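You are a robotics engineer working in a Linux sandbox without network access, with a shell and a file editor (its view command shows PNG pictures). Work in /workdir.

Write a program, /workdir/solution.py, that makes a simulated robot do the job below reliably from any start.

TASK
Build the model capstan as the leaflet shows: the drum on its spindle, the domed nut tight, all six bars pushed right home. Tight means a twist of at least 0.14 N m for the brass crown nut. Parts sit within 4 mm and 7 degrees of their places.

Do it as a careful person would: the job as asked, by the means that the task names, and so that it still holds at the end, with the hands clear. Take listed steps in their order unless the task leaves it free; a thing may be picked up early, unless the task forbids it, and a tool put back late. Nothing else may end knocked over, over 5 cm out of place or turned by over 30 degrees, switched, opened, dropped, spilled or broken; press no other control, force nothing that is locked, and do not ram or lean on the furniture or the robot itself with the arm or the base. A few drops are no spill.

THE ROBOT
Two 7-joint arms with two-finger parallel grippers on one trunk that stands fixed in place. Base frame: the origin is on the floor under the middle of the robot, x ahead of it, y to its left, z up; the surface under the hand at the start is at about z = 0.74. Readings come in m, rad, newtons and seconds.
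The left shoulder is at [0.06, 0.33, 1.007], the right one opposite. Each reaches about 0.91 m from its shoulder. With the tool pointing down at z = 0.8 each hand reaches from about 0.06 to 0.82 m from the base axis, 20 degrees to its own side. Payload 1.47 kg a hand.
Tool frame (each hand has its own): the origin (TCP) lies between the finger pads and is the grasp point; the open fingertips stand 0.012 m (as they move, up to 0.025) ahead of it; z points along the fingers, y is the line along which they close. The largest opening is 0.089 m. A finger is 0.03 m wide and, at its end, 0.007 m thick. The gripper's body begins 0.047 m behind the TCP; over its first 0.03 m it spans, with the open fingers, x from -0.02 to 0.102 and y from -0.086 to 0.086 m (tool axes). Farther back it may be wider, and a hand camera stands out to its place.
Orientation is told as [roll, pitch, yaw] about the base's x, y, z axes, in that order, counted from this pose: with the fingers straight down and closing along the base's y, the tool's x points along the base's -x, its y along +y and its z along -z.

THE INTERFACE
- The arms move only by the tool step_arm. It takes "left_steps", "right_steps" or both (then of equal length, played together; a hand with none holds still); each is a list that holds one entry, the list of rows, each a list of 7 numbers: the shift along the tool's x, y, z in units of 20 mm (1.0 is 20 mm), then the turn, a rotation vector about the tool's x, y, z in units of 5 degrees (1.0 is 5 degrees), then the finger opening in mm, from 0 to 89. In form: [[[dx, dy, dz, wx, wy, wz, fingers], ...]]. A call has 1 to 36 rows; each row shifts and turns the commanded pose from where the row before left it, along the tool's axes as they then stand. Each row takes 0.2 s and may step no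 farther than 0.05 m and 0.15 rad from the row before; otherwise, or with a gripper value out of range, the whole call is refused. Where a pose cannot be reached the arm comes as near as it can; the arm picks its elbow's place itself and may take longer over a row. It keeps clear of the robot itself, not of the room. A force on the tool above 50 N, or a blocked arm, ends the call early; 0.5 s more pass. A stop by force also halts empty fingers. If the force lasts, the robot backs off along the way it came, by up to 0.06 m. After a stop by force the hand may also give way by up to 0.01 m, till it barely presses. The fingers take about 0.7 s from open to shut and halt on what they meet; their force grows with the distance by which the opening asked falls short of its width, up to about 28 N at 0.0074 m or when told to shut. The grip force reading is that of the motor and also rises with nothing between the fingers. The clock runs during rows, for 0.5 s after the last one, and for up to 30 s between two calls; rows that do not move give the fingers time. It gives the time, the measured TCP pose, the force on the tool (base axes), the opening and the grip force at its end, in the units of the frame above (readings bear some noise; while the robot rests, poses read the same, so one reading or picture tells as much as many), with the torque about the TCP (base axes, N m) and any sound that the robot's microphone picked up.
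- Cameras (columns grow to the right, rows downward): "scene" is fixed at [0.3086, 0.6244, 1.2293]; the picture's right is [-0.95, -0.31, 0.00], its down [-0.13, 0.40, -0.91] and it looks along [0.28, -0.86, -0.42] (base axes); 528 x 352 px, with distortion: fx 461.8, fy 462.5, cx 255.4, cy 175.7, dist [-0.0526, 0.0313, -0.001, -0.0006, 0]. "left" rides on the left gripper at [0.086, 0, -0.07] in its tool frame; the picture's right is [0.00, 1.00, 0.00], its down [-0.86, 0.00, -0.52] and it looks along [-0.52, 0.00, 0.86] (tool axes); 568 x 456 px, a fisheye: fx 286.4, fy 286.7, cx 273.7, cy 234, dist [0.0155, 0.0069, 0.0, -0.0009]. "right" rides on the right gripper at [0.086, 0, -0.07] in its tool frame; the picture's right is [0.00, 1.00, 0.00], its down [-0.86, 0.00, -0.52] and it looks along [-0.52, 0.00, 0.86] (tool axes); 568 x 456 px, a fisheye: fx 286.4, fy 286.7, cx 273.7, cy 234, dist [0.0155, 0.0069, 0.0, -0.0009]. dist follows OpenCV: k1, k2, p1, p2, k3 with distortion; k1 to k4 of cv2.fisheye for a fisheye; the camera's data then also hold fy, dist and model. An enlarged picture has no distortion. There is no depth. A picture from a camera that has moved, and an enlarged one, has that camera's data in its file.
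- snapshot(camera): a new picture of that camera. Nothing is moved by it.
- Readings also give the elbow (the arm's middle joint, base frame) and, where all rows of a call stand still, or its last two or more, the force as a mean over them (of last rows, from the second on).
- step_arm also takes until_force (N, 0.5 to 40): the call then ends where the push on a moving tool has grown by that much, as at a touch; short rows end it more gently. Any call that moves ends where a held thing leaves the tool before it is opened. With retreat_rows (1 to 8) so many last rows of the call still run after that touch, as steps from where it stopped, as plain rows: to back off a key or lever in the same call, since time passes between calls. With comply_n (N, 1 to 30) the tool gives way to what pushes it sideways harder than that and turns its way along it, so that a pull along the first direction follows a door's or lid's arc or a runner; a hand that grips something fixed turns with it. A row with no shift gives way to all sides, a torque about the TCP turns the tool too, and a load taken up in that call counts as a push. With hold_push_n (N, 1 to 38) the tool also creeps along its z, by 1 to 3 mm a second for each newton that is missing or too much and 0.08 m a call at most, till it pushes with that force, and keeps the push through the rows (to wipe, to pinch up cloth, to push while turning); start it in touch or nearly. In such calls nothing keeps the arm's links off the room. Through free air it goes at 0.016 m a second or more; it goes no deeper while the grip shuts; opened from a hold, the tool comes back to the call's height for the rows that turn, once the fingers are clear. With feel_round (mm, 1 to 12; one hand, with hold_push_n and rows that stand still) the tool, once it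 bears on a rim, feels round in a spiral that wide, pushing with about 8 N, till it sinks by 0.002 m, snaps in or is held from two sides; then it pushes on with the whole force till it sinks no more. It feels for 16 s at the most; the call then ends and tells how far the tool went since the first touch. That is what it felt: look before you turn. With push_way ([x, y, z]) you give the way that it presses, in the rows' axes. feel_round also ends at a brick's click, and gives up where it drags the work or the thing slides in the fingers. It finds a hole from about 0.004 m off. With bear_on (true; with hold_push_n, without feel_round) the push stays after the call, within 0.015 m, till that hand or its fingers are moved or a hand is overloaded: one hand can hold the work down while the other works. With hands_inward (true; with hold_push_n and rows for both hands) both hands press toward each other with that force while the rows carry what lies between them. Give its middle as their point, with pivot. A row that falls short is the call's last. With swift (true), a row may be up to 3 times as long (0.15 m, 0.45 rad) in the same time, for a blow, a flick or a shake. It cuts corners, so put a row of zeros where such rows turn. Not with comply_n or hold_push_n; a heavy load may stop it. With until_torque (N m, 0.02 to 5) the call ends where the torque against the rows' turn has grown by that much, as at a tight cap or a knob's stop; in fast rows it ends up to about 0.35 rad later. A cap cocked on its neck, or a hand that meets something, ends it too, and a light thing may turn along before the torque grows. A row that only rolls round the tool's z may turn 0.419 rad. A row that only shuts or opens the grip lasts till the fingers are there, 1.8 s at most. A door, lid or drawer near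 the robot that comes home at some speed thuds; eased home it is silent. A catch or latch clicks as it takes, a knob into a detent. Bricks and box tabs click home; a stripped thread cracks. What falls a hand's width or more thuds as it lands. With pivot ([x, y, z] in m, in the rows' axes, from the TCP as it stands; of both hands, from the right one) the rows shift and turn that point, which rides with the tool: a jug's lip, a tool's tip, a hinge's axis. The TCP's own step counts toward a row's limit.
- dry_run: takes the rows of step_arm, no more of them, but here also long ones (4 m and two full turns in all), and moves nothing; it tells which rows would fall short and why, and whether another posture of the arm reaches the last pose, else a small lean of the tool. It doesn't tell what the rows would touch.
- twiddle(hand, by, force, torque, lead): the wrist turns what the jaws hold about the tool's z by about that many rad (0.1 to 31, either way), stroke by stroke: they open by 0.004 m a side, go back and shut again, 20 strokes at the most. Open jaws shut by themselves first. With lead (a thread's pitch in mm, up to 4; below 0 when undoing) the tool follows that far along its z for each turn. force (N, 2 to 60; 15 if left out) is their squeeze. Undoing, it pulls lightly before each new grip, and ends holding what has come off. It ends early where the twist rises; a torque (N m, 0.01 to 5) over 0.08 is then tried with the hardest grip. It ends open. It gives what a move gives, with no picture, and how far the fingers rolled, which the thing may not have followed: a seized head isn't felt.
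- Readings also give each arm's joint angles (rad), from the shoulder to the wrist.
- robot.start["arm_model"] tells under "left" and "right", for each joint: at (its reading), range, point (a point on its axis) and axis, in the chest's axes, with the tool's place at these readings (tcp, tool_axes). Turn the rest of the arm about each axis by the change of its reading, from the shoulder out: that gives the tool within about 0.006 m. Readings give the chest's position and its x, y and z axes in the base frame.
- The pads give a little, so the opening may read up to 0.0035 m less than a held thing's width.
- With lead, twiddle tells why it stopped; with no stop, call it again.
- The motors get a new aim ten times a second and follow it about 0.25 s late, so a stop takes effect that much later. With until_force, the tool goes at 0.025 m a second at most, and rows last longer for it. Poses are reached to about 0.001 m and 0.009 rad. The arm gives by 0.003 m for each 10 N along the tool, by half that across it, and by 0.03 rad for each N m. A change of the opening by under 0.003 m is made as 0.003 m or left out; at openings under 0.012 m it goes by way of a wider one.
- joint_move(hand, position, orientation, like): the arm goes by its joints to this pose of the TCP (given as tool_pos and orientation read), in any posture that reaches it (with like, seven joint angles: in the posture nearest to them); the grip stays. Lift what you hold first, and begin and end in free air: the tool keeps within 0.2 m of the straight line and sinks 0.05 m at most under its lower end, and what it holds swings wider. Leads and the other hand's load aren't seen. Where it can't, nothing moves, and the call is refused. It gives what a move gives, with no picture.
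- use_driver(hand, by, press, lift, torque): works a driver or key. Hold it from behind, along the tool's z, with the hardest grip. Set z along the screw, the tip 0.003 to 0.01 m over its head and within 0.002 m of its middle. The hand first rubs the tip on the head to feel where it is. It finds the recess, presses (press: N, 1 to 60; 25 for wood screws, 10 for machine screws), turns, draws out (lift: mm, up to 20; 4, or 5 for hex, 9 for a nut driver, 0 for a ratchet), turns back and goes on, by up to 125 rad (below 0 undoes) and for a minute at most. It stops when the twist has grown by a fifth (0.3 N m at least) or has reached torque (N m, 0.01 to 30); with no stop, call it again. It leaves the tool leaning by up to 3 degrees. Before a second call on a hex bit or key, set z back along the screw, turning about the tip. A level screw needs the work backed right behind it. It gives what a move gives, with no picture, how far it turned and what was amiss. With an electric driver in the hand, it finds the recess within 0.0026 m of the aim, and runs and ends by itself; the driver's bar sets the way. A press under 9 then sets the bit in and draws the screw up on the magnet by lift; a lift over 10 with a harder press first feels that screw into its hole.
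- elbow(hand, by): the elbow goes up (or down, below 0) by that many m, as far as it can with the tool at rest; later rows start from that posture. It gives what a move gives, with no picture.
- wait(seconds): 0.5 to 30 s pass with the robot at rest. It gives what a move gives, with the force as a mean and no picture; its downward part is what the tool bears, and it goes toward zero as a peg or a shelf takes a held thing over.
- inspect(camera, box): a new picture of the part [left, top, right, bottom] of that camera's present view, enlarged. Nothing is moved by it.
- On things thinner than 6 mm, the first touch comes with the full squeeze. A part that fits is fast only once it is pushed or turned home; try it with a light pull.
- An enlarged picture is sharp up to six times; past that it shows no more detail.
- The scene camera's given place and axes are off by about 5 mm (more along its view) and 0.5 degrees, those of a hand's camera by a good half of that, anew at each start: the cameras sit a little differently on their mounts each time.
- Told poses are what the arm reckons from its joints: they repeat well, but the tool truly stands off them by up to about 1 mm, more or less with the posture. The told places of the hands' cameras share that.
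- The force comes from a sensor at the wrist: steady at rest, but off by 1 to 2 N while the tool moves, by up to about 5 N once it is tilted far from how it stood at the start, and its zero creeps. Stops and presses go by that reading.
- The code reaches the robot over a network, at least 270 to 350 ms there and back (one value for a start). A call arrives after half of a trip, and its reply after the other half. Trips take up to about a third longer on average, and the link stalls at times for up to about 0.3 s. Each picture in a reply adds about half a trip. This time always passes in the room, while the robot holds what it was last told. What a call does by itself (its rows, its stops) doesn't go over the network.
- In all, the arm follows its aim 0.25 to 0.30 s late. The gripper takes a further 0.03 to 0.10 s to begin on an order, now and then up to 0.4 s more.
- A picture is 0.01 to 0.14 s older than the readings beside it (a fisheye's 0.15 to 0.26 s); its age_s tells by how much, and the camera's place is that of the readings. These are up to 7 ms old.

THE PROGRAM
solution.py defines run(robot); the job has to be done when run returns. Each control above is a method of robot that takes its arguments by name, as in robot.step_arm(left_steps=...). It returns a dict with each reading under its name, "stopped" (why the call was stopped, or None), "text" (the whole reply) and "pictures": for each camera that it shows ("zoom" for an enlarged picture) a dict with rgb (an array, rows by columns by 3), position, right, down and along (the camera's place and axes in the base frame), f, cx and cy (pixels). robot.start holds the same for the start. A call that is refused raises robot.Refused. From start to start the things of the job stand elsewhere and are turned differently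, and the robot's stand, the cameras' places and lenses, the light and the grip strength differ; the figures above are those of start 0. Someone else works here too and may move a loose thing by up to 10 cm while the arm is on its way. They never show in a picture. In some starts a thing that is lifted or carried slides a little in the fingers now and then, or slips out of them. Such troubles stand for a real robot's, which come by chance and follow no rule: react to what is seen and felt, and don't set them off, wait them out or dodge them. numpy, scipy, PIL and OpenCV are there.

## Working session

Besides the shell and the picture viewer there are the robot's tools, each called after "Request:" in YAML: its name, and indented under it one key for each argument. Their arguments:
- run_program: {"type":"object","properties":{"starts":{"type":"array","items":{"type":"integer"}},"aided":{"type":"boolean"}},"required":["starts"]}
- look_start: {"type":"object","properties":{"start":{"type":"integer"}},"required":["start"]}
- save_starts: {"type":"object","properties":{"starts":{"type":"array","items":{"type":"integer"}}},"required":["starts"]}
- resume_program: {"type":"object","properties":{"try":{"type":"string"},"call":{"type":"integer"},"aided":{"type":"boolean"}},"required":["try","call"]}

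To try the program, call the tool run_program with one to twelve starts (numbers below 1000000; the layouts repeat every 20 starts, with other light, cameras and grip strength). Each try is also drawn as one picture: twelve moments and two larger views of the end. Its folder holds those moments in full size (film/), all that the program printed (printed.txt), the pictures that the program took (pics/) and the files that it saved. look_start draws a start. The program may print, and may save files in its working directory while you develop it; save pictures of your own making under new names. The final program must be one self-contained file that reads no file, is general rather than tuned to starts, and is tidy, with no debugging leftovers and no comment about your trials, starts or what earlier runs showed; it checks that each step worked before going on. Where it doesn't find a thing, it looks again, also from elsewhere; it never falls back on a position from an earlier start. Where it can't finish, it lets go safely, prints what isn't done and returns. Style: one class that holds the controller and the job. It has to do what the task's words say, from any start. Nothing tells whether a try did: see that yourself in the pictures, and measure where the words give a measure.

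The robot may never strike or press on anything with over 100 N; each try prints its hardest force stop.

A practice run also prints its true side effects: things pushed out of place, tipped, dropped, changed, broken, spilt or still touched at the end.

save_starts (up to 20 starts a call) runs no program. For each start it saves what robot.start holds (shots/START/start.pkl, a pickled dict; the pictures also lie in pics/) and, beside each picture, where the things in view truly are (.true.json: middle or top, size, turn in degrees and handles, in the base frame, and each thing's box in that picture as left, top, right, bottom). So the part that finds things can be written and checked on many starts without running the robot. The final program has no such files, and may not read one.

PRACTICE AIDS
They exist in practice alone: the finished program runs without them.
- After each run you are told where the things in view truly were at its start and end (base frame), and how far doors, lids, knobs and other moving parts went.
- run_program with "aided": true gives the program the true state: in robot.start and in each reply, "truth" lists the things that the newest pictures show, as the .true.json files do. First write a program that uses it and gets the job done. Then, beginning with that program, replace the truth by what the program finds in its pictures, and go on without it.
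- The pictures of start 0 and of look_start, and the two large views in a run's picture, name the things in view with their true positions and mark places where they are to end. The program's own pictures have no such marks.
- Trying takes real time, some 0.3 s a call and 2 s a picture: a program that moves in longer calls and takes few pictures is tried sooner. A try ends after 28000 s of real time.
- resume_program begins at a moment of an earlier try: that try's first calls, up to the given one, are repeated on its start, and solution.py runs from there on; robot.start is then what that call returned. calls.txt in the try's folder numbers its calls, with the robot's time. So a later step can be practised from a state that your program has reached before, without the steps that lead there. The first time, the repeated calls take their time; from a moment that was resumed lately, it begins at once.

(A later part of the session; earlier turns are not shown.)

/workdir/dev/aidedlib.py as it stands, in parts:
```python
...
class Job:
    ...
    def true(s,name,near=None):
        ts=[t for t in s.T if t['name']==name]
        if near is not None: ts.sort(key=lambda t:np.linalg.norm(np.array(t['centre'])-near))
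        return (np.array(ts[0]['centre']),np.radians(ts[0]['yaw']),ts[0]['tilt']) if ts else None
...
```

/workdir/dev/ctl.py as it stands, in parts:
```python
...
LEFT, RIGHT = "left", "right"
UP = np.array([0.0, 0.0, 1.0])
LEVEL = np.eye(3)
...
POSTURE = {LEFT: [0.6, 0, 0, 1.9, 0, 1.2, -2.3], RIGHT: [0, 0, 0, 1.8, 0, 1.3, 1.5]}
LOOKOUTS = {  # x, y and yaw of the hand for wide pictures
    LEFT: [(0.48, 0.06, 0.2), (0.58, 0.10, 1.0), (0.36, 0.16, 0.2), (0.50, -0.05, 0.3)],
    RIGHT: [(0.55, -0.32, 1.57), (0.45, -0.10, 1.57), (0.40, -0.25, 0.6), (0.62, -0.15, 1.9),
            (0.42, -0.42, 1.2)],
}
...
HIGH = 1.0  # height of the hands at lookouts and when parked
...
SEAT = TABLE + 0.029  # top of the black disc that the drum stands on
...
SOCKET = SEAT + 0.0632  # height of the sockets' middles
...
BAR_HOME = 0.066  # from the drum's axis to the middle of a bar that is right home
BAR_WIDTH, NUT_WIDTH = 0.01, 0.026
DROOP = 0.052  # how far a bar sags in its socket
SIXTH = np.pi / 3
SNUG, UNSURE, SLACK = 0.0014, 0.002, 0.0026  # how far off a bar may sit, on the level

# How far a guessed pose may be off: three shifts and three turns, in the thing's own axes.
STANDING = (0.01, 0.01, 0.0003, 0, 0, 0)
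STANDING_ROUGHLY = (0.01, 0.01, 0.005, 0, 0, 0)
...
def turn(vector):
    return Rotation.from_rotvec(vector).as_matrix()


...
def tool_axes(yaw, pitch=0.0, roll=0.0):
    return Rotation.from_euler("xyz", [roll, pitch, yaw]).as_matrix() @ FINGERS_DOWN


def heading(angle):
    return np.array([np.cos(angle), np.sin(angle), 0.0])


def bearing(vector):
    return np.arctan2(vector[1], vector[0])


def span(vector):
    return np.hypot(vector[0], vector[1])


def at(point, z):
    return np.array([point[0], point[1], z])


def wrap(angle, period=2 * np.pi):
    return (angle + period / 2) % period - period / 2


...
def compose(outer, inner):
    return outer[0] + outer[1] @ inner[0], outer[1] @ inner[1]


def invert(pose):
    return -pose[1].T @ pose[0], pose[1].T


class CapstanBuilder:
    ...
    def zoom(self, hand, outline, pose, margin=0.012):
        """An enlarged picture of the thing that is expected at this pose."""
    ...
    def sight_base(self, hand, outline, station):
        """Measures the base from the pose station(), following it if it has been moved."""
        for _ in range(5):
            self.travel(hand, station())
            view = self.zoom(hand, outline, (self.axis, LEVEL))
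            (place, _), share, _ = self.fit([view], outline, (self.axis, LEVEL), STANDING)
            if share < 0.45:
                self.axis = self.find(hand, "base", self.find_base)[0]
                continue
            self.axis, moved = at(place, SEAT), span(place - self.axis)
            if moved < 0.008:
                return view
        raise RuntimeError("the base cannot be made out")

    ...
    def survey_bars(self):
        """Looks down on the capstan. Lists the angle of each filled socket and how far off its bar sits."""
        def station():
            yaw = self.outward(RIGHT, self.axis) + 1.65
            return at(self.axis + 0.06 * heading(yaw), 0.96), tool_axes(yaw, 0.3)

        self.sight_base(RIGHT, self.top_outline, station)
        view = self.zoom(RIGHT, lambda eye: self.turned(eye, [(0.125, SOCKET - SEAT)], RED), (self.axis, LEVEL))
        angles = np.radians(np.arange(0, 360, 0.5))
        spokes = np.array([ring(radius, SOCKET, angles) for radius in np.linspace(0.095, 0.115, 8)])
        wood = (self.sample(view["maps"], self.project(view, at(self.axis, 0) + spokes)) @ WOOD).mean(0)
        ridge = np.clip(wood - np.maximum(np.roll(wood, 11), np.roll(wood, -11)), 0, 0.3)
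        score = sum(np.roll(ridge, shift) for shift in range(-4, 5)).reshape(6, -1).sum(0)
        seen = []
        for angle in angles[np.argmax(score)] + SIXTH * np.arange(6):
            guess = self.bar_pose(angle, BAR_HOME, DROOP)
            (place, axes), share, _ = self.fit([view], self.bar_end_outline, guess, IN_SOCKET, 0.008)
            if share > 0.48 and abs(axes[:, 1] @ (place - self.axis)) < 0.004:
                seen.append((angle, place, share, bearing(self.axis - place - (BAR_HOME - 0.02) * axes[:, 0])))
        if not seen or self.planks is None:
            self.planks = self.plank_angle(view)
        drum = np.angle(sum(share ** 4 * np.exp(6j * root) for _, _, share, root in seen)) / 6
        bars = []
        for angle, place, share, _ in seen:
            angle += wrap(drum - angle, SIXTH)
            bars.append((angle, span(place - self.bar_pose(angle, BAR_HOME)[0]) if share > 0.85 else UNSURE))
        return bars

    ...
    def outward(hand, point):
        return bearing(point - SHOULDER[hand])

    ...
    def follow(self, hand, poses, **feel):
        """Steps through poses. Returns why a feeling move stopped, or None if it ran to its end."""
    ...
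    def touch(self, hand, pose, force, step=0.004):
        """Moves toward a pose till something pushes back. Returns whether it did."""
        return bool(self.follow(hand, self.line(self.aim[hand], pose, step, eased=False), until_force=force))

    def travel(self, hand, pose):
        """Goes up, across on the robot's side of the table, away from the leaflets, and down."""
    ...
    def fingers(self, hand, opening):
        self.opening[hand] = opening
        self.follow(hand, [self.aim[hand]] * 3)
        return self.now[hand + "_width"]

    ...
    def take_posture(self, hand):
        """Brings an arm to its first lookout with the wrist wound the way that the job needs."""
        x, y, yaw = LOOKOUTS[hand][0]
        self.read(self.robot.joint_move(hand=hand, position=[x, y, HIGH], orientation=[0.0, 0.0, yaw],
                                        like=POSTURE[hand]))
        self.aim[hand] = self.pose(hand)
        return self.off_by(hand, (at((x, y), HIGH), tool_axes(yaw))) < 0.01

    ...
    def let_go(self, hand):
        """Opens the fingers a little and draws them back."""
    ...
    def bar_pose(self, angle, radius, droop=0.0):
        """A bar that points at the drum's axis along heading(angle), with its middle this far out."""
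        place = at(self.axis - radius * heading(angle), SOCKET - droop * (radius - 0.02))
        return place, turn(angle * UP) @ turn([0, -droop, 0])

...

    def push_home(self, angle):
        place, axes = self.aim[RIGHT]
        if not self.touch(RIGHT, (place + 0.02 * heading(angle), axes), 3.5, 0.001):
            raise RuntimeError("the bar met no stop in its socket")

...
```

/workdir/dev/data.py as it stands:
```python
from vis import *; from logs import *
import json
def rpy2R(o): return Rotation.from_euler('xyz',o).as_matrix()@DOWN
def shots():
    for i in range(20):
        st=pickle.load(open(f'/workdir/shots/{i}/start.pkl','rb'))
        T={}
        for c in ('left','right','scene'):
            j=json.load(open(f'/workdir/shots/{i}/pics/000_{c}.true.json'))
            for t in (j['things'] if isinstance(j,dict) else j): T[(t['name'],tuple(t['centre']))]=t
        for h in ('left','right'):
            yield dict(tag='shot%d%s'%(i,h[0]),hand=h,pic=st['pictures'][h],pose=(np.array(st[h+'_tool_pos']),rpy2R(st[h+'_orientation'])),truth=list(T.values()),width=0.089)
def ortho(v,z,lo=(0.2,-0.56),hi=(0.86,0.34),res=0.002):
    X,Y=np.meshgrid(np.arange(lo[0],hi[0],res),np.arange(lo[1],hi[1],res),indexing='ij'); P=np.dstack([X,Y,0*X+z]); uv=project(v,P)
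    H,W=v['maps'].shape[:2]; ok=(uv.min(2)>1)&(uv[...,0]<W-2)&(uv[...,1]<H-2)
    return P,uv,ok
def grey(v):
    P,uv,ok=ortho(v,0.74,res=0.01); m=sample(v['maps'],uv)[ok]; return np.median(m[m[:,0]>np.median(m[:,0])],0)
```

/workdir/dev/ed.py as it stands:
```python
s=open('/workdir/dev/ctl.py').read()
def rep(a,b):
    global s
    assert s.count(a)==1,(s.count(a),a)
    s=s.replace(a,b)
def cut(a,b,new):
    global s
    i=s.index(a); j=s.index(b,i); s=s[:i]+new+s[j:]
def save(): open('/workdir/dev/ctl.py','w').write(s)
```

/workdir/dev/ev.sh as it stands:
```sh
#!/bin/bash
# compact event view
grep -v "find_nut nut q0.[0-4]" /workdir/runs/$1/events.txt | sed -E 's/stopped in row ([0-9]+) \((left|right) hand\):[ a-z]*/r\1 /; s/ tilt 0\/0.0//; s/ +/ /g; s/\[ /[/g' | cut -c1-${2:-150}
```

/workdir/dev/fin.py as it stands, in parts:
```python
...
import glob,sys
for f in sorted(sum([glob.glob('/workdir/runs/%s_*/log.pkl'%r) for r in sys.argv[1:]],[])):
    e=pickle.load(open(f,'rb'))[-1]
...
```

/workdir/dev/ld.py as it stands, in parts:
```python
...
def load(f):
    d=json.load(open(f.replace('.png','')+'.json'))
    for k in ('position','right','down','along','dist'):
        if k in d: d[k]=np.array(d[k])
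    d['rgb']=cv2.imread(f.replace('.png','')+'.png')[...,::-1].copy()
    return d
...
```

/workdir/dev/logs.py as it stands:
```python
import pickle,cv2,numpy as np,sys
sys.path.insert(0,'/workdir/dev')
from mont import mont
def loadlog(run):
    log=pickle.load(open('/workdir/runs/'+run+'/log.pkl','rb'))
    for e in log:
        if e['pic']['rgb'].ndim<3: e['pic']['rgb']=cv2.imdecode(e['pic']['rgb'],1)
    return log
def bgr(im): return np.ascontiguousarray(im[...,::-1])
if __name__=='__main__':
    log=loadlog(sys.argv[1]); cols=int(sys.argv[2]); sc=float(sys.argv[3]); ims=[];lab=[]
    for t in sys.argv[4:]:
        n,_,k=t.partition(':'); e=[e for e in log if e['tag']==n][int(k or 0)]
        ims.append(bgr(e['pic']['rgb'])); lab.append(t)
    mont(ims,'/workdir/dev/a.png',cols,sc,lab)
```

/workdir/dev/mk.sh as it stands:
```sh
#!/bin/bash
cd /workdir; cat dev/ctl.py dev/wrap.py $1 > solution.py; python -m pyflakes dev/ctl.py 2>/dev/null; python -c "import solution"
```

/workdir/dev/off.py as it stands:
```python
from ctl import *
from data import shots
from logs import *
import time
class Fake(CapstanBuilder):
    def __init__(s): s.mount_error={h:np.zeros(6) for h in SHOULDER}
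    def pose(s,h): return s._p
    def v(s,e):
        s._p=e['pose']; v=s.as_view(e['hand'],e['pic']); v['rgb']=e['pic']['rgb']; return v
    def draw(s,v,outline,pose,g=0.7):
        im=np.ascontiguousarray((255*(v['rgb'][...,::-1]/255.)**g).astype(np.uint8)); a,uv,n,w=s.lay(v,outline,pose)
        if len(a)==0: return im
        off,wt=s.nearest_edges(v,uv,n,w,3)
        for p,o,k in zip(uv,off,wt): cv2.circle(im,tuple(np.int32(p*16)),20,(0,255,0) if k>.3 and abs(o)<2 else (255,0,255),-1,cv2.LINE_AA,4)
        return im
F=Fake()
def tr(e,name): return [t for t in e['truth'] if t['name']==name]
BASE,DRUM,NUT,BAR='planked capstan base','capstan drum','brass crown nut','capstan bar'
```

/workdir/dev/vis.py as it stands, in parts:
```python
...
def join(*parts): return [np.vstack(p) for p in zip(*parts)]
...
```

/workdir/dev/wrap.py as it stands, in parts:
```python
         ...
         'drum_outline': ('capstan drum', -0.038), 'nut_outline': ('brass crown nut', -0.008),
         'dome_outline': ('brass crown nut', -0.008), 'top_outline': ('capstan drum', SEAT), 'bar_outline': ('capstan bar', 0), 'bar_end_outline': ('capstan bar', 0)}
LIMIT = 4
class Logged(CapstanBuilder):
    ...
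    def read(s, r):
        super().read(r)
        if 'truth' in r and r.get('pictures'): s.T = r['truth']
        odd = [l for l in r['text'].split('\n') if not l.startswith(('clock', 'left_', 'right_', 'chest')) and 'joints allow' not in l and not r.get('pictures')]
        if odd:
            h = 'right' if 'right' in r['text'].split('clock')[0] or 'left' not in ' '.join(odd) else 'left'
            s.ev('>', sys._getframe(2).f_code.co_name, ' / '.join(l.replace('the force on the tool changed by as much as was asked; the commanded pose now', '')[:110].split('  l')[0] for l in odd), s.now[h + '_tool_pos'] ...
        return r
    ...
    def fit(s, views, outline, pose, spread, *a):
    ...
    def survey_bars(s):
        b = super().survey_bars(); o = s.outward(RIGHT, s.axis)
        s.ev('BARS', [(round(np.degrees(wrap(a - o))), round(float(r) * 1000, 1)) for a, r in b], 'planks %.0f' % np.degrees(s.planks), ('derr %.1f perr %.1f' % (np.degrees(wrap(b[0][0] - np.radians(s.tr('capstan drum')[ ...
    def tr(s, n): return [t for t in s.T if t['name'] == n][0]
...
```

Request:
resume_program:
  try: "020_start123"
  call: 236
  aided: true

```text
start 123: the program ran to its end; ended at 666 s after 13 calls; force stops 0; side effects: none; picture: runs/021_start123/film.png
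truly, at the start (base frame, m): planked capstan base middle [0.547, -0.03, 0.798], turned -23.0 degrees; capstan drum middle [0.468, 0.185, 0.778], turned 47.0 degrees; capstan bar middle [0.403, -0.21, 0.757], turned -108.0 degrees; capstan bar middle [0.442, -0.225, 0.757], turned -113.0 degrees; capstan bar middle [0.481, -0.24, 0.757], turned -109.0 degrees; capstan bar middle [0.521, -0.254, 0.757], turned -107.0 degrees; capstan bar middle [0.56, -0.269, 0.757], turned -112.0 degrees; capstan bar middle [0.6, -0.283, 0.757], turned -110.0 degrees; brass crown nut middle [0.385, -0.082, 0.748], turned 138.0 degrees; bar rest middle [0.501, -0.247, 0.746], turned -110.0 degrees; safety goggles middle [0.15, -0.65, 0.987], turned -180.0 degrees
truly, at the end (base frame, m): planked capstan base middle [0.549, -0.03, 0.798], turned -23.0 degrees; capstan drum middle [0.549, -0.03, 0.807], turned 111.0 degrees; capstan bar middle [0.589, 0.023, 0.83], turned 54.0 degrees; capstan bar middle [0.615, -0.038, 0.83], turned -6.0 degrees; capstan bar middle [0.483, -0.022, 0.83], turned 174.0 degrees; capstan bar middle [0.523, 0.031, 0.83], turned 114.0 degrees; capstan bar middle [0.56, -0.269, 0.757], turned -112.0 degrees; capstan bar middle [0.507, -0.082, 0.83], turned -128.0 degrees; brass crown nut middle [0.549, -0.03, 0.854], turned 134.0 degrees; towing winch middle [0.441, 0.385, 0.753], turned -96.0 degrees; orange funnel middle [0.508, 0.31, 0.761], turned -90.0 degrees; ballast bar middle [0.503, 0.385, 0.748], turned -93.0 degrees; capstan leaflet middle [0.808, -0.051, 0.873], turned -93.0 degrees; ballast bar middle [0.553, 0.385, 0.748], turned -87.0 degrees; bar rest middle [0.501, -0.247, 0.746], turned -110.0 degrees; brass thumb nut middle [0.573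, 0.31, 0.748], turned 90.0 degrees
start [0.562, -0.2665, 0.8239] [2.354, -0.539, -2.155, 2.049, -0.599, 0.867, 2.496] [0.2147, -0.4231, 1.2429] [-0.0, 0.0, 1.007] [1.0, 0.0, 0.0]
first [ 0.5482 -0.0291  0.7691] 1.0
   [0.513, 0.0197, 0.9599] [1.534, 0.585, -0.998, 1.583, 0.195, 1.222, 1.492] [0.1109, -0.146, 1.2361] [-0.0, 0.0, 1.007] [1.0, 0.0, 0.0]
posture [0.5496, -0.3202, 0.9999] [0.075, 0.045, -0.056, 1.894, 0.002, 1.199, 1.588] [0.1261, -0.3279, 1.2971] [-0.0, 0.0, 1.007] [1.0, -0.0001, 0.0]
after joint_move [ 0.5477 -0.0286  0.769 ] 1.0
   [0.5135, 0.0199, 0.9613] [0.489, 0.403, 0.347, 1.564, -0.442, 1.286, 1.901] [0.1931, -0.239, 1.2569] [-0.0, 0.0, 1.007] [1.0, 0.0, 0.0]
elbow down [ 0.5477 -0.028   0.7701] 1.0
   [0.5127, 0.0188, 0.9596] [-0.134, 0.925, 1.459, 1.504, -1.154, 1.719, 2.243] [0.3019, -0.31, 1.1789] [-0.0, 0.0, 1.007] [1.0, 0.0, 0.0]
elbow up [ 0.5477 -0.0284  0.7693] 0.9875
   [0.5133, 0.0199, 0.9604] [0.335, 0.435, 0.546, 1.56, -0.531, 1.316, 1.951] [0.206, -0.2499, 1.2542] [-0.0, 0.0, 1.007] [1.0, 0.0, 0.0]
```

```bash
cd /workdir/dev; cat > s3.py <<'E'
from off import *
import glob,sys
R=[]
for f in sorted(sum([glob.glob('/workdir/runs/%s_*/log.pkl'%r) for r in sys.argv[1:]],[])):
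    L=pickle.load(open(f,'rb')); name=f.split('/')[-2]; first=True
    for i,e in enumerate(L):
        if e['tag']!='zoom' and not e['fits']: continue
        fs=[x for x in e['fits'] if x[0]=='bar_end_outline']
        if len(fs)!=6 or min(x[3] for x in fs)<0.48: continue
        top=[x for x in L[i-1]['fits'] if x[0]=='top_outline'][-1]
        if top[3]<0.8: continue
        ax=top[2][0]; d=tr(e,DRUM)[0]; row=[]
        roots=[bearing(ax-x[2][0]-(BAR_HOME-0.02)*x[2][1][:,0]) for x in fs]
        drum=np.angle(sum(x[3]**4*np.exp(6j*r) for x,r in zip(fs,roots)))/6
        for x in fs:
            p,A=x[2]; b=min(tr(e,BAR),key=lambda b:np.linalg.norm(b['centre']-p)); v=np.array(b['centre'])-d['centre']
            a=wrap(bearing(v)-np.radians(d['yaw']),SIXTH)
            row.append((span(p-ax)*1000-66,span(v)*1000-66,wrap(bearing(p-ax)-drum,SIXTH)*66,a*66,x[3],first))
        if first: print(name,'rad',np.array(row)[:,0].round(1),'lat',np.array(row)[:,2].round(1))
        R+=row; first=False
R=np.array(R); g=R[:,4]>0.85
print(len(R),g.mean(),'rad err',(R[g,0]-R[g,1]).mean(),(R[g,0]-R[g,1]).std(),'lat err',(R[g,2]-R[g,3]).std())
print('poor',(R[~g,0]-R[~g,1]).round(1))
for nm,m in (('first',R[:,5]>0),('later',R[:,5]==0)):
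    print(nm,m.sum(),'true rad',np.percentile(R[m,1],[5,50,75,90,97,100]).round(1),'meas',np.percentile(R[m&g,0],[5,50,75,90,97,100]).round(1),'true lat',np.percentile(abs(R[m,3]),[50,75,90,97,100]).round(1))
E
python s3.py 018 019 020
```

```text
018_start0 rad [0.4 0.6 1.3 1.5 0.7 0.2] lat [ 2.8 -0.1 -0.5 -1.7 -1.4  1. ]
018_start13 rad [ 0.  -0.2  1.   1.1  1.3  0.4] lat [ 1.7  1.1  1.2  0.7 -0.5  0.3]
018_start14 rad [1.3 1.3 1.3 1.3 1.2 0.8] lat [ 2.1  0.6 -1.  -3.  -3.   0.5]
018_start2 rad [0.6 0.1 0.9 1.  0.9 0.7] lat [ 2.2  0.  -1.9 -3.4 -3.1  1.3]
018_start7 rad [0.7 0.4 0.8 1.1 1.1 0.7] lat [ 0.9 -0.   0.8 -0.4 -0.7 -0. ]
018_start9 rad [1.  0.8 1.2 1.3 0.7 0.5] lat [ 3.   0.2 -1.4 -3.3 -3.1  1.2]
019_start1 rad [0.8 0.8 1.5 1.4 0.7 0.7] lat [ 1.9  1.  -0.6 -1.5 -1.3  1.3]
019_start10 rad [0.9 1.  0.9 1.2 1.5 0.8] lat [-1.   3.2 -0.   0.5 -1.3 -3.4]
019_start11 rad [1.  0.9 1.  1.7 1.1 0.2] lat [-0.5  1.2  2.  -0.8 -1.8 -1.6]
019_start12 rad [1.5 1.4 1.9 1.8 0.5 0.9] lat [ 3.9  2.  -0.7 -2.8 -3.   0.9]
019_start15 rad [1.4 1.7 1.1 1.3 1.5 1.5] lat [ 0.2  3.7  0.9  0.4 -2.2 -2.1]
019_start17 rad [1.3 0.9 0.8 0.8 0.5 0.9] lat [ 0.8  0.3  1.5 -0.3 -0.4  0.3]
019_start19 rad [ 1.5  5.5  1.7  1.5  1.  -0.1] lat [ 0.6 -2.3  1.2  0.4 -0.5  0.4]
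019_start3 rad [0.4 0.7 1.6 1.9 0.8 0.1] lat [ 2.   0.6 -0.3 -1.7 -1.8  1.6]
019_start4 rad [0.5 0.9 1.1 1.5 0.8 0.5] lat [ 0.6 -2.   1.2 -0.3  0.8  1.2]
019_start5 rad [0.9 1.1 1.5 1.4 1.  0.8] lat [ 1.7 -0.1  2.3  1.3  1.4 -1. ]
019_start6 rad [1.2 1.  1.3 0.6 0.3 1. ] lat [ 2.4  0.5  0.3 -2.6 -2.1  2. ]
019_start8 rad [0.8 0.6 1.1 1.2 1.2 0.7] lat [ 0.9 -1.5  0.6 -1.8 -0.8  2.2]
020_start120 rad [1.2 1.3 1.5 1.3 0.8 0.7] lat [ 0.6 -0.8  2.8  2.8  2.6  2.6]
020_start121 rad [ 0.6  0.9  1.6  1.4  0.5 -0. ] lat [-1.8  0.6  4.7  4.3  1.6 -0.5]
020_start122 rad [0.9 0.7 0.7 0.7 0.4 0.4] lat [-0.8 -1.5  1.6 -0.3 -1.1 -1.5]
020_start124 rad [0.5 1.2 1.5 1.9 1.  0.5] lat [-3.3 -4.3  1.4  1.1 -0.7 -3.2]
020_start126 rad [0.5 0.7 1.3 0.8 0.8 0.5] lat [-1.2 -1.6  1.5  1.6  0.7  1.5]
020_start127 rad [1.  0.9 1.3 1.4 0.9 0.4] lat [ 1.9 -1.2  1.8  1.6  1.4  1.5]
020_start134 rad [0.3 0.3 0.9 1.9 1.1 0.5] lat [ 1.8 -1.2  1.7  1.5  1.4  1.6]
020_start136 rad [ 0.3  0.8  1.4  0.2 -0.2 -0. ] lat [-0.5  2.6  0.8 -3.  -0.  -0.9]
588 0.9608843537414966 rad err 0.44795372206138795 0.5508976120766513 lat err 0.9801042569525985
poor [ 0.2  1.1  5.  -0.4 -0.1 -1.7  5.4  4.3 -1.9  1.   1.2  0.7  0.1  1.1
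  1.   0.9  1.   0.4  0.7  1.4  1.6  1.6  0.7]
first 156 true rad [-0.3  0.5  0.9  1.1  1.3  1.7] meas [0.2 0.9 1.3 1.5 1.7 1.9] true lat [1.1 1.9 2.5 2.9 3.3]
later 432 true rad [-0.2  0.4  0.8  1.2  1.6  2.4] meas [0.2 0.9 1.3 1.6 2.  2.3] true lat [1.  1.8 2.2 2.7 3.2]
```

```bash
cd /workdir/dev; python - <<'E'
from ed import *
rep("""SNUG, UNSURE, SLACK = 0.0014, 0.002, 0.0026  # how far off a bar may sit, on the level
""","""PLAY = 0.055  # how far a bar can swing to either side in its socket
PIVOT = 0.02  # from the drum's axis to the point about which a bar sags and swings
""")
rep("""        place = at(self.axis - radius * heading(angle), SOCKET - droop * (radius - 0.02))""",
    """        place = at(self.axis - radius * heading(angle), SOCKET - droop * (radius - PIVOT))""")
rep("(BAR_HOME - 0.02) * axes[:, 0]","(BAR_HOME - PIVOT) * axes[:, 0]")
rep("""Lists the angle of each filled socket and how far off its bar sits.\"\"\"""","""Lists each filled socket's angle, and how far out and aside its bar sits.\"\"\"""")
rep("""            bars.append((angle, span(place - self.bar_pose(angle, BAR_HOME)[0]) if share > 0.85 else UNSURE))
""","""            inward, aside, _ = compose(invert(self.bar_pose(angle, BAR_HOME)), (place, LEVEL))[0]
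            bars.append((angle, -inward, aside))
""")
rep("""            (place, _), share, _ = self.fit([view], outline, (self.axis, LEVEL), STANDING)
            if share < 0.45:
""","""            (place, _), share, _ = self.fit([view], outline, (self.axis, LEVEL), STANDING)
            if share < 0.45 or hand not in self.calibrated:
                (place, _), share, _ = self.fit([view], outline, (self.axis, LEVEL), STANDING_ROUGHLY)
            if share < 0.45:
""")
rep("""    def push_home(self, angle):""","""    def sweep_round(self, hand, steps):
        place, axes = self.aim[hand]
        self.follow(hand, [(self.axis + turn(step * UP) @ (place - self.axis), turn(step * UP) @ axes) for step in steps])

    def ease_round(self, angle, goal, radius=0.095, gap=0.0025):
        \"\"\"Turns the drum with a bar loose between the fingers, then sets that bar midway in its play.\"\"\"
        place = self.bar_pose(angle, radius, DROOP)[0] + 0.015 * UP
        pose = place, tool_axes(angle + np.pi)
        self.opening[RIGHT] = 32
        self.travel(RIGHT, compose(pose, (-0.03 * UP, LEVEL)))
        if self.touch(RIGHT, pose, 4):
            raise RuntimeError("the fingers met something on their way in")
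        for opening in (22, 18, 1000 * (BAR_WIDTH + gap)):
            self.fingers(RIGHT, opening)
        sweep = wrap(goal - angle)
        back = np.sign(sweep) * (gap + PLAY * (radius - PIVOT)) / radius
        past = sweep + back - np.sign(sweep) * gap / 2 / radius
        self.sweep_round(RIGHT, [*(past * (1 - np.cos(np.linspace(0, np.pi, 34))) / 2), past, past])
        self.sweep_round(RIGHT, -back * np.array([0.2, 0.4, 0.6, 0.8, 1, 1, 1]))
        self.fingers(RIGHT, 32)
        self.let_go(RIGHT)

    def push_home(self, angle):""")
save()
s=open('wrap.py').read()
s=s.replace("[(round(np.degrees(wrap(a - o))), round(float(r) * 1000, 1)) for a, r in b]","' '.join('%d:%.1f/%.1f' % (round(np.degrees(wrap(a - o))), r * 1000, l * 1000) for a, r, l in b), 'J', s.now['right_joint angles'][2]")
open('wrap.py','w').write(s)
E
cat > probe.py <<'E'

def run(robot):
    j = Logged(robot); s = j
    s.mount_error[RIGHT] = np.array([-3.2, 2.1, 0, 0.6, -1.8, 0]) / 1000; s.calibrated.add(RIGHT)
    s.axis = np.array([0.681, -0.045, SEAT]); s.planks = np.radians(-93)
    for k in range(8):
        bars = s.survey_bars(); o = s.outward(RIGHT, s.axis); d = s.tr('capstan drum')
        T = sorted([(round(np.degrees(wrap(bearing(np.array(d['centre']) - b['centre']) - o))), round(np.degrees(wrap(np.radians(b['yaw'] - d['yaw']), SIXTH)))) for b in s.T if b['name'] == 'capstan bar'])
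        print(' '.join('%d:%.1f/%.1f' % (round(np.degrees(wrap(a - o))), r * 1000, l * 1000) for a, r, l in sorted(bars, key=lambda b: wrap(b[0] - o))), '| true yaw', [t[1] for t in T], d['yaw'], s.now['right_joint angles'])
        if k == 7: break
        goal = o - (o - s.planks) % SIXTH
        a = goal + SIXTH + wrap(bars[0][0] - goal, SIXTH)
        s.ease_round(a, goal)
E
./mk.sh dev/probe.py; ./ev.sh 020_start121 | grep BARS | sed -n 7p; grep -E " (6[5-9]|70)[0-9]\.. s inspect" ../runs/020_start121/calls.txt
```

```text
 710.9 BARS [(2, 1.9), (62, 1.0), (122, 2.0), (-178, 4.5), (-118, 1.7), (-58, 0.5)] planks 87 derr -0.6 perr -0.1
237 652.6 s inspect
238 653.2 s inspect
243 665.5 s inspect
251 681.6 s inspect
253 685.8 s inspect
```

```bash
cd /workdir/dev; sed -n 253,266p ../runs/020_start121/calls.txt
```

```text
253 685.8 s inspect
254 687.7 s step_arm
255 689.0 s step_arm
256 693.2 s step_arm
257 701.3 s step_arm
258 703.2 s step_arm
259 705.0 s step_arm
260 707.1 s step_arm
261 710.9 s step_arm
262 711.3 s inspect
263 711.9 s inspect
264 717.9 s step_arm
265 719.2 s step_arm
266 720.7 s step_arm
```

Request:
resume_program:
  try: "020_start121"
  call: 263
  aided: true

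```text
start 121: the program ran to its end; ended at 947 s after 89 calls; force stops 0; side effects: none; picture: runs/022_start121/film.png
truly, at the start (base frame, m): planked capstan base middle [0.679, -0.045, 0.798], turned -93.0 degrees; capstan drum middle [0.663, 0.158, 0.778], turned 46.0 degrees; capstan bar middle [0.493, -0.256, 0.757], turned -87.0 degrees; capstan bar middle [0.535, -0.256, 0.757], turned -92.0 degrees; capstan bar middle [0.577, -0.255, 0.757], turned -88.0 degrees; capstan bar middle [0.619, -0.254, 0.757], turned -86.0 degrees; capstan bar middle [0.661, -0.254, 0.757], turned -91.0 degrees; capstan bar middle [0.703, -0.253, 0.757], turned -89.0 degrees; brass crown nut middle [0.487, -0.093, 0.748], turned 43.0 degrees; bar rest middle [0.598, -0.255, 0.746], turned -89.0 degrees; orange funnel middle [0.558, 0.31, 0.761], turned -90.0 degrees; brass thumb nut middle [0.623, 0.31, 0.748], turned 90.0 degrees
truly, at the end (base frame, m): planked capstan base middle [0.682, -0.044, 0.798], turned -93.0 degrees; capstan drum middle [0.682, -0.044, 0.807], turned 28.0 degrees; capstan bar middle [0.74, -0.011, 0.83], turned 31.0 degrees; capstan bar middle [0.74, -0.078, 0.83], turned -29.0 degrees; capstan bar middle [0.682, -0.112, 0.83], turned -89.0 degrees; capstan bar middle [0.683, 0.023, 0.83], turned 89.0 degrees; capstan bar middle [0.625, -0.008, 0.83], turned 147.0 degrees; capstan bar middle [0.624, -0.077, 0.83], turned -149.0 degrees; brass crown nut middle [0.682, -0.044, 0.854], turned 38.0 degrees; capstan leaflet middle [0.906, -0.027, 0.873], turned -93.0 degrees; towing winch middle [0.491, 0.385, 0.753], turned -96.0 degrees; orange funnel middle [0.558, 0.31, 0.761], turned -90.0 degrees; ballast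 bar middle [0.553, 0.385, 0.748], turned -93.0 degrees; bar rest middle [0.598, -0.255, 0.746], turned -89.0 degrees; ballast bar middle [0.603, 0.385, 0.748], turned -87.0 degrees; brass thumb nut middle [0.623, 0.31, 0.748], turned 90.0 degrees
-178:1.1/-3.6 -118:0.4/-0.9 -58:0.0/1.2 2:0.7/2.6 62:1.0/0.3 122:1.4/-3.9 | true yaw [3, 1, -1, -2, 0, 3] 87.0 [0.871, 0.96, -0.63, 0.759, 0.206, 1.513, 1.527]
-177:0.8/-1.8 -117:0.4/1.6 -57:0.1/0.3 3:0.7/1.6 63:1.7/-2.7 123:1.6/-2.6 | true yaw [3, -1, 1, -1, 3, 3] 27.0 [0.869, 0.976, -0.648, 0.735, 0.225, 1.527, 1.522]
-176:1.0/0.4 -116:0.6/0.1 -56:0.2/1.4 4:1.1/-1.5 64:1.8/-1.7 124:1.2/-1.4 | true yaw [2, 2, 1, 3, 3, 3] -33.0 [0.885, 0.984, -0.693, 0.733, 0.264, 1.536, 1.504]
-176:1.1/-1.9 -116:0.9/-0.2 -56:0.6/1.3 4:1.3/-2.3 64:1.1/-2.1 124:1.6/-2.2 | true yaw [3, 1, 0, 3, 3, 3] -92.0 [0.894, 0.976, -0.696, 0.756, 0.262, 1.524, 1.511]
-176:1.0/-2.0 -116:1.0/0.2 -56:0.9/1.0 4:0.9/-2.3 64:1.6/-2.3 124:1.5/-2.2 | true yaw [3, 1, 0, 3, 3, 3] -152.0 [0.908, 0.977, -0.733, 0.766, 0.295, 1.522, 1.494]
-176:1.5/-1.3 -116:1.3/0.5 -56:0.3/1.6 4:1.1/-1.9 64:1.7/-2.0 124:1.5/-1.8 | true yaw [2, 1, 0, 2, 2, 2] 148.0 [0.916, 0.981, -0.745, 0.768, 0.298, 1.522, 1.496]
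-176:1.7/-2.0 -116:0.8/0.5 -56:0.6/1.2 4:1.0/-2.1 64:1.5/-2.0 124:2.0/-2.1 | true yaw [3, 1, 0, 3, 3, 3] 88.0 [0.923, 0.983, -0.764, 0.773, 0.319, 1.52, 1.487]
-176:1.2/-2.0 -116:1.3/0.2 -56:0.8/2.0 4:1.0/-2.1 64:2.2/-2.4 124:2.4/-2.4 | true yaw [3, 1, -1, 3, 3, 3] 28.0 [0.925, 0.99, -0.777, 0.766, 0.326, 1.525, 1.484]
```

```bash
cd /workdir/dev; python - <<'E'
from ed import *
rep("radius=0.095, gap=0.0025):","radius=0.095, gap=0.0025, n=34):")
rep("np.linspace(0, np.pi, 34))) / 2), past, past]","np.linspace(0, np.pi, n))) / 2), past, past]")
save()
E
cat > probe.py <<'E'

def run(robot):
    j = Logged(robot); s = j
    s.mount_error[RIGHT] = np.array([-3.2, 2.1, 0, 0.6, -1.8, 0]) / 1000; s.calibrated.add(RIGHT)
    s.axis = np.array([0.681, -0.045, SEAT]); s.planks = np.radians(-93)
    for k, (a0, a1, n) in enumerate([(1, -1, 34), (1, 0, 34), (-1, 0, 34), (-1, 0, 34), (-1, 0, 34), (1, -1, 34), (1, 0, 16), (-1, 0, 16), (-1, 0, 16), (1, -1, 34), (-1, 1, 34), (0, 0, 0)]):
        bars = s.survey_bars(); o = s.outward(RIGHT, s.axis); d = s.tr('capstan drum')
        T = sorted([(round(np.degrees(wrap(bearing(np.array(d['centre']) - b['centre']) - o + 0.3))), round(np.degrees(wrap(np.radians(b['yaw'] - d['yaw']), SIXTH)))) for b in s.T if b['name'] == 'capstan bar'])
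        print(' '.join('%d:%.1f/%.1f' % (round(np.degrees(wrap(a - o))), r * 1000, l * 1000) for a, r, l in sorted(bars, key=lambda b: wrap(b[0] - o + 0.3))), '| true yaw', [t[1] for t in T], d['yaw'], 'next', a0, a1, n)
        if not n: break
        mid = o + wrap(s.planks - o, SIXTH)
        s.ease_round(mid + a0 * SIXTH + wrap(bars[0][0] - mid, SIXTH), mid + a1 * SIXTH, n=n)
E
./mk.sh dev/probe.py
```

```text
(no output)
```

Request:
resume_program:
  try: "020_start121"
  call: 263
  aided: true

```text
start 121: the program ran to its end; ended at 1085 s after 137 calls; force stops 0; side effects: none; picture: runs/023_start121/film.png
truly, at the start (base frame, m): planked capstan base middle [0.679, -0.045, 0.798], turned -93.0 degrees; capstan drum middle [0.663, 0.158, 0.778], turned 46.0 degrees; capstan bar middle [0.493, -0.256, 0.757], turned -87.0 degrees; capstan bar middle [0.535, -0.256, 0.757], turned -92.0 degrees; capstan bar middle [0.577, -0.255, 0.757], turned -88.0 degrees; capstan bar middle [0.619, -0.254, 0.757], turned -86.0 degrees; capstan bar middle [0.661, -0.254, 0.757], turned -91.0 degrees; capstan bar middle [0.703, -0.253, 0.757], turned -89.0 degrees; brass crown nut middle [0.487, -0.093, 0.748], turned 43.0 degrees; bar rest middle [0.598, -0.255, 0.746], turned -89.0 degrees; orange funnel middle [0.558, 0.31, 0.761], turned -90.0 degrees; brass thumb nut middle [0.623, 0.31, 0.748], turned 90.0 degrees
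truly, at the end (base frame, m): planked capstan base middle [0.682, -0.045, 0.798], turned -93.0 degrees; capstan drum middle [0.682, -0.045, 0.807], turned 27.0 degrees; capstan bar middle [0.743, -0.016, 0.83], turned 24.0 degrees; capstan bar middle [0.739, -0.084, 0.83], turned -36.0 degrees; capstan bar middle [0.679, -0.113, 0.83], turned -93.0 degrees; capstan bar middle [0.687, 0.024, 0.83], turned 85.0 degrees; capstan bar middle [0.624, -0.009, 0.83], turned 149.0 degrees; capstan bar middle [0.622, -0.077, 0.83], turned -152.0 degrees; brass crown nut middle [0.682, -0.045, 0.854], turned 38.0 degrees; capstan leaflet middle [0.906, -0.027, 0.873], turned -93.0 degrees; towing winch middle [0.491, 0.385, 0.753], turned -96.0 degrees; orange funnel middle [0.558, 0.31, 0.761], turned -90.0 degrees; ballast bar middle [0.553, 0.385, 0.748], turned -93.0 degrees; bar rest middle [0.598, -0.255, 0.746], turned -89.0 degrees; ballast bar middle [0.603, 0.385, 0.748], turned -87.0 degrees; brass thumb nut middle [0.623, 0.31, 0.748], turned 90.0 degrees
-178:1.3/-3.6 -118:0.5/-0.8 -58:-0.1/1.3 2:0.6/2.5 62:1.0/0.1 122:1.6/-4.0 | true yaw [3, 1, -1, -2, 0, 3] 87.0 next 1 -1 34
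-177:0.9/-0.9 -117:0.8/2.1 -57:0.4/0.7 3:1.2/-2.3 63:1.9/-2.6 123:1.1/-2.4 | true yaw [2, -1, 0, 3, 3, 3] -33.0 next 1 0 34
-177:1.1/-0.4 -117:0.7/-1.3 -57:0.7/-2.3 3:1.5/1.1 63:1.2/-2.5 123:1.6/-1.7 | true yaw [1, 2, 3, -1, 2, 2] -92.0 next -1 0 34
-178:1.2/0.3 -118:1.0/-0.3 -58:0.4/-2.4 2:1.3/-0.1 62:2.4/1.0 122:1.2/-0.5 | true yaw [0, 0, 2, 0, -1, 0] -33.0 next -1 0 34
-177:1.3/2.8 -117:1.0/2.0 -57:0.8/-0.4 3:1.3/-0.4 63:2.3/1.7 123:2.2/3.6 | true yaw [-3, -2, 0, 0, -2, -4] 28.0 next -1 0 34
-177:1.8/3.1 -117:0.7/2.7 -57:0.6/1.7 3:1.4/-0.9 63:2.0/0.2 123:1.7/3.0 | true yaw [-3, -3, -2, 0, -1, -3] 88.0 next 1 -1 34
-178:1.7/-2.6 -118:1.3/-3.2 -58:0.7/-1.8 2:1.6/2.1 62:2.6/0.4 122:1.8/-2.1 | true yaw [1, 2, 0, -3, -2, 1] -32.0 next 1 0 16
-177:1.6/-3.6 -117:1.2/-2.4 -57:1.1/2.4 3:1.9/-0.2 63:1.9/-1.5 123:-0.7/-2.4 | true yaw [3, 2, -3, 0, 1, 2] -92.0 next -1 0 16
-175:1.9/1.7 -115:1.6/-0.8 -55:1.0/-0.7 5:2.1/2.1 65:2.7/2.5 125:1.4/3.1 | true yaw [0, 2, 2, -1, -1, -1] -32.0 next -1 0 16
-177:1.4/3.3 -117:1.6/0.9 -57:1.1/-3.3 3:1.7/0.1 63:2.8/0.9 123:2.4/2.5 | true yaw [-3, -1, 3, 0, -1, -2] 28.0 next 1 -1 34
-177:1.9/-3.7 -117:1.5/-1.0 -57:1.5/-0.4 3:2.3/1.8 63:2.2/1.6 123:2.7/-2.4 | true yaw [3, 1, 0, -2, -2, 2] -92.0 next -1 1 34
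-178:1.7/3.2 -118:2.1/1.8 -58:1.4/-2.9 2:1.9/-2.4 62:3.1/-1.3 122:2.9/2.9 | true yaw [-3, -2, 2, 1, 0, -3] 27.0 next 0 0 0
```

```bash
cd /workdir/dev; cat > probe.py <<'E'

def run(robot):
    j = Logged(robot); s = j
    def rep(tag):
        print(tag, s.now['right_tool_pos'], s.now['right_joint angles'], s.now['right_elbow'])
    s.mount_error[RIGHT] = np.array([1.148e-3, -1e-3, 4.57e-4, 4.67e-4, 2.55e-4, 2.6e-5]); s.calibrated.add(RIGHT)
    s.axis = np.array([0.5482, -0.0289, SEAT])
    def meas(tag):
        yaw = s.outward(RIGHT, s.axis) + 1.65
        s.travel(RIGHT, (at(s.axis + 0.06 * heading(yaw), 0.96), tool_axes(yaw, 0.3)))
        v = s.zoom(RIGHT, s.top_outline, (s.axis, LEVEL)); p, q, _ = s.fit([v], s.top_outline, (s.axis, LEVEL), STANDING_ROUGHLY)
        print(tag, p[0].round(4), q); rep('  ')
    for like in ([-2.8, -0.1, 2.8, 1.8, 0, 1.3, 1.5], [2.0, -0.1, -2.0, 1.8, 0, 1.3, 1.5], [-1.5, -0.1, 1.5, 1.8, 0, 1.3, 1.5], [0, 0, 0, 1.8, 0, 1.3, 1.5]):
        s.travel(RIGHT, (at(LOOKOUTS[RIGHT][0], HIGH), tool_axes(1.57))); rep('lookout')
        POSTURE[RIGHT] = like; s.take_posture(RIGHT); rep('posture'); meas('survey')
E
./mk.sh dev/probe.py; python - <<'E'
import json,glob,numpy as np
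for k in range(20):
    T={}
    for f in glob.glob('/workdir/shots/%d/**/*.true.json'%k,recursive=True):
        J=json.load(open(f)); J=J if isinstance(J,list) else J.get('things',J)
        for t in J: T[t['name']]=t
    b=T.get('planked capstan base'); 
    out=[]
    for n,t in T.items():
        if 'leaflet' in n and b:
            c=np.array(t.get('centre',t.get('middle'))); y=np.radians(t['yaw']); sz=t['size']; u=np.array([np.cos(y),np.sin(y)]); v=np.array([-u[1],u[0]]); d=np.array(b['centre'][:2])-c[:2]
            out.append((n,sz,t.get('tilt'),t.get('foot_top_z'),round(float(np.hypot(max(0,abs(d@u)-sz[0]/2),abs(d@v))),3)))
    print(k,out[:1] if k<2 else [(o[0][:4],o[-1]) for o in out])
E
```

```text
0 []
1 []
2 []
3 [('caps', 0.262)]
4 []
5 [('caps', 0.329)]
6 []
7 []
8 []
9 []
10 [('caps', 0.304)]
11 []
12 []
13 []
14 [('caps', 0.207)]
15 []
16 []
17 []
18 []
19 []
```

Request:
resume_program:
  try: "020_start123"
  call: 236
  aided: true

```text
start 123: the program ran to its end; ended at 704 s after 18 calls; force stops 0; side effects: none; picture: runs/024_start123/film.png
truly, at the start (base frame, m): planked capstan base middle [0.547, -0.03, 0.798], turned -23.0 degrees; capstan drum middle [0.468, 0.185, 0.778], turned 47.0 degrees; capstan bar middle [0.403, -0.21, 0.757], turned -108.0 degrees; capstan bar middle [0.442, -0.225, 0.757], turned -113.0 degrees; capstan bar middle [0.481, -0.24, 0.757], turned -109.0 degrees; capstan bar middle [0.521, -0.254, 0.757], turned -107.0 degrees; capstan bar middle [0.56, -0.269, 0.757], turned -112.0 degrees; capstan bar middle [0.6, -0.283, 0.757], turned -110.0 degrees; brass crown nut middle [0.385, -0.082, 0.748], turned 138.0 degrees; bar rest middle [0.501, -0.247, 0.746], turned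 -110.0 degrees; safety goggles middle [0.15, -0.65, 0.987], turned -180.0 degrees
truly, at the end (base frame, m): planked capstan base middle [0.549, -0.03, 0.798], turned -23.0 degrees; capstan drum middle [0.549, -0.03, 0.807], turned 111.0 degrees; capstan bar middle [0.589, 0.023, 0.83], turned 54.0 degrees; capstan bar middle [0.615, -0.038, 0.83], turned -6.0 degrees; capstan bar middle [0.483, -0.022, 0.83], turned 174.0 degrees; capstan bar middle [0.523, 0.031, 0.83], turned 114.0 degrees; capstan bar middle [0.56, -0.269, 0.757], turned -112.0 degrees; capstan bar middle [0.507, -0.082, 0.83], turned -128.0 degrees; brass crown nut middle [0.549, -0.03, 0.854], turned 134.0 degrees; towing winch middle [0.441, 0.385, 0.753], turned -96.0 degrees; orange funnel middle [0.508, 0.31, 0.761], turned -90.0 degrees; ballast bar middle [0.503, 0.385, 0.748], turned -93.0 degrees; capstan leaflet middle [0.808, -0.051, 0.873], turned -93.0 degrees; ballast bar middle [0.553, 0.385, 0.748], turned -87.0 degrees; bar rest middle [0.501, -0.247, 0.746], turned -110.0 degrees; brass thumb nut middle [0.573, 0.31, 0.748], turned 90.0 degrees
lookout [0.5505, -0.3198, 0.9998] [1.878, -0.241, -1.747, 1.874, -0.25, 1.239, 1.782] [0.133, -0.389, 1.2891]
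posture [0.5501, -0.3206, 1.0] [-2.498, -0.065, 2.501, 1.883, 0.04, 1.211, 1.56] [0.128, -0.3191, 1.297]
survey [ 0.5481 -0.028   0.7714] 1.0
   [0.5126, 0.0203, 0.9603] [-1.922, -0.429, 2.588, 1.588, -0.087, 1.208, 1.679] [0.142, -0.1871, 1.2551]
lookout [0.5501, -0.3187, 1.0003] [-2.098, -0.087, 2.084, 1.894, 0.086, 1.203, 1.527] [0.1251, -0.309, 1.297]
posture [0.5502, -0.3205, 0.9996] [1.976, -0.141, -1.895, 1.887, -0.143, 1.211, 1.698] [0.1291, -0.3629, 1.2949]
survey [ 0.5482 -0.029   0.7693] 1.0
   [0.5124, 0.0204, 0.9597] [1.607, 0.658, -1.121, 1.58, 0.298, 1.239, 1.433] [0.1, -0.1311, 1.225]
lookout [0.5494, -0.3196, 1.0008] [1.929, -0.171, -1.833, 1.881, -0.173, 1.225, 1.726] [0.1299, -0.3709, 1.2931]
posture [0.5502, -0.3198, 0.9996] [-1.806, -0.265, 1.703, 1.88, 0.279, 1.239, 1.379] [0.1299, -0.2611, 1.2879]
survey [ 0.5484 -0.0284  0.7704] 0.9875
   [0.5134, 0.0198, 0.9596] [-1.501, -0.717, 1.944, 1.573, 0.375, 1.262, 1.384] [0.094, -0.1201, 1.215]
lookout [0.5499, -0.3199, 1.0002] [-1.81, -0.225, 1.728, 1.887, 0.236, 1.225, 1.414] [0.128, -0.2709, 1.291]
posture [0.5502, -0.3197, 1.0001] [-0.03, 0.049, 0.052, 1.887, -0.002, 1.206, 1.593] [0.1269, -0.3289, 1.297]
survey [ 0.5477 -0.0284  0.7689] 1.0
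   [0.5125, 0.0197, 0.9594] [0.461, 0.405, 0.384, 1.573, -0.466, 1.286, 1.918] [0.1951, -0.241, 1.2569]
```

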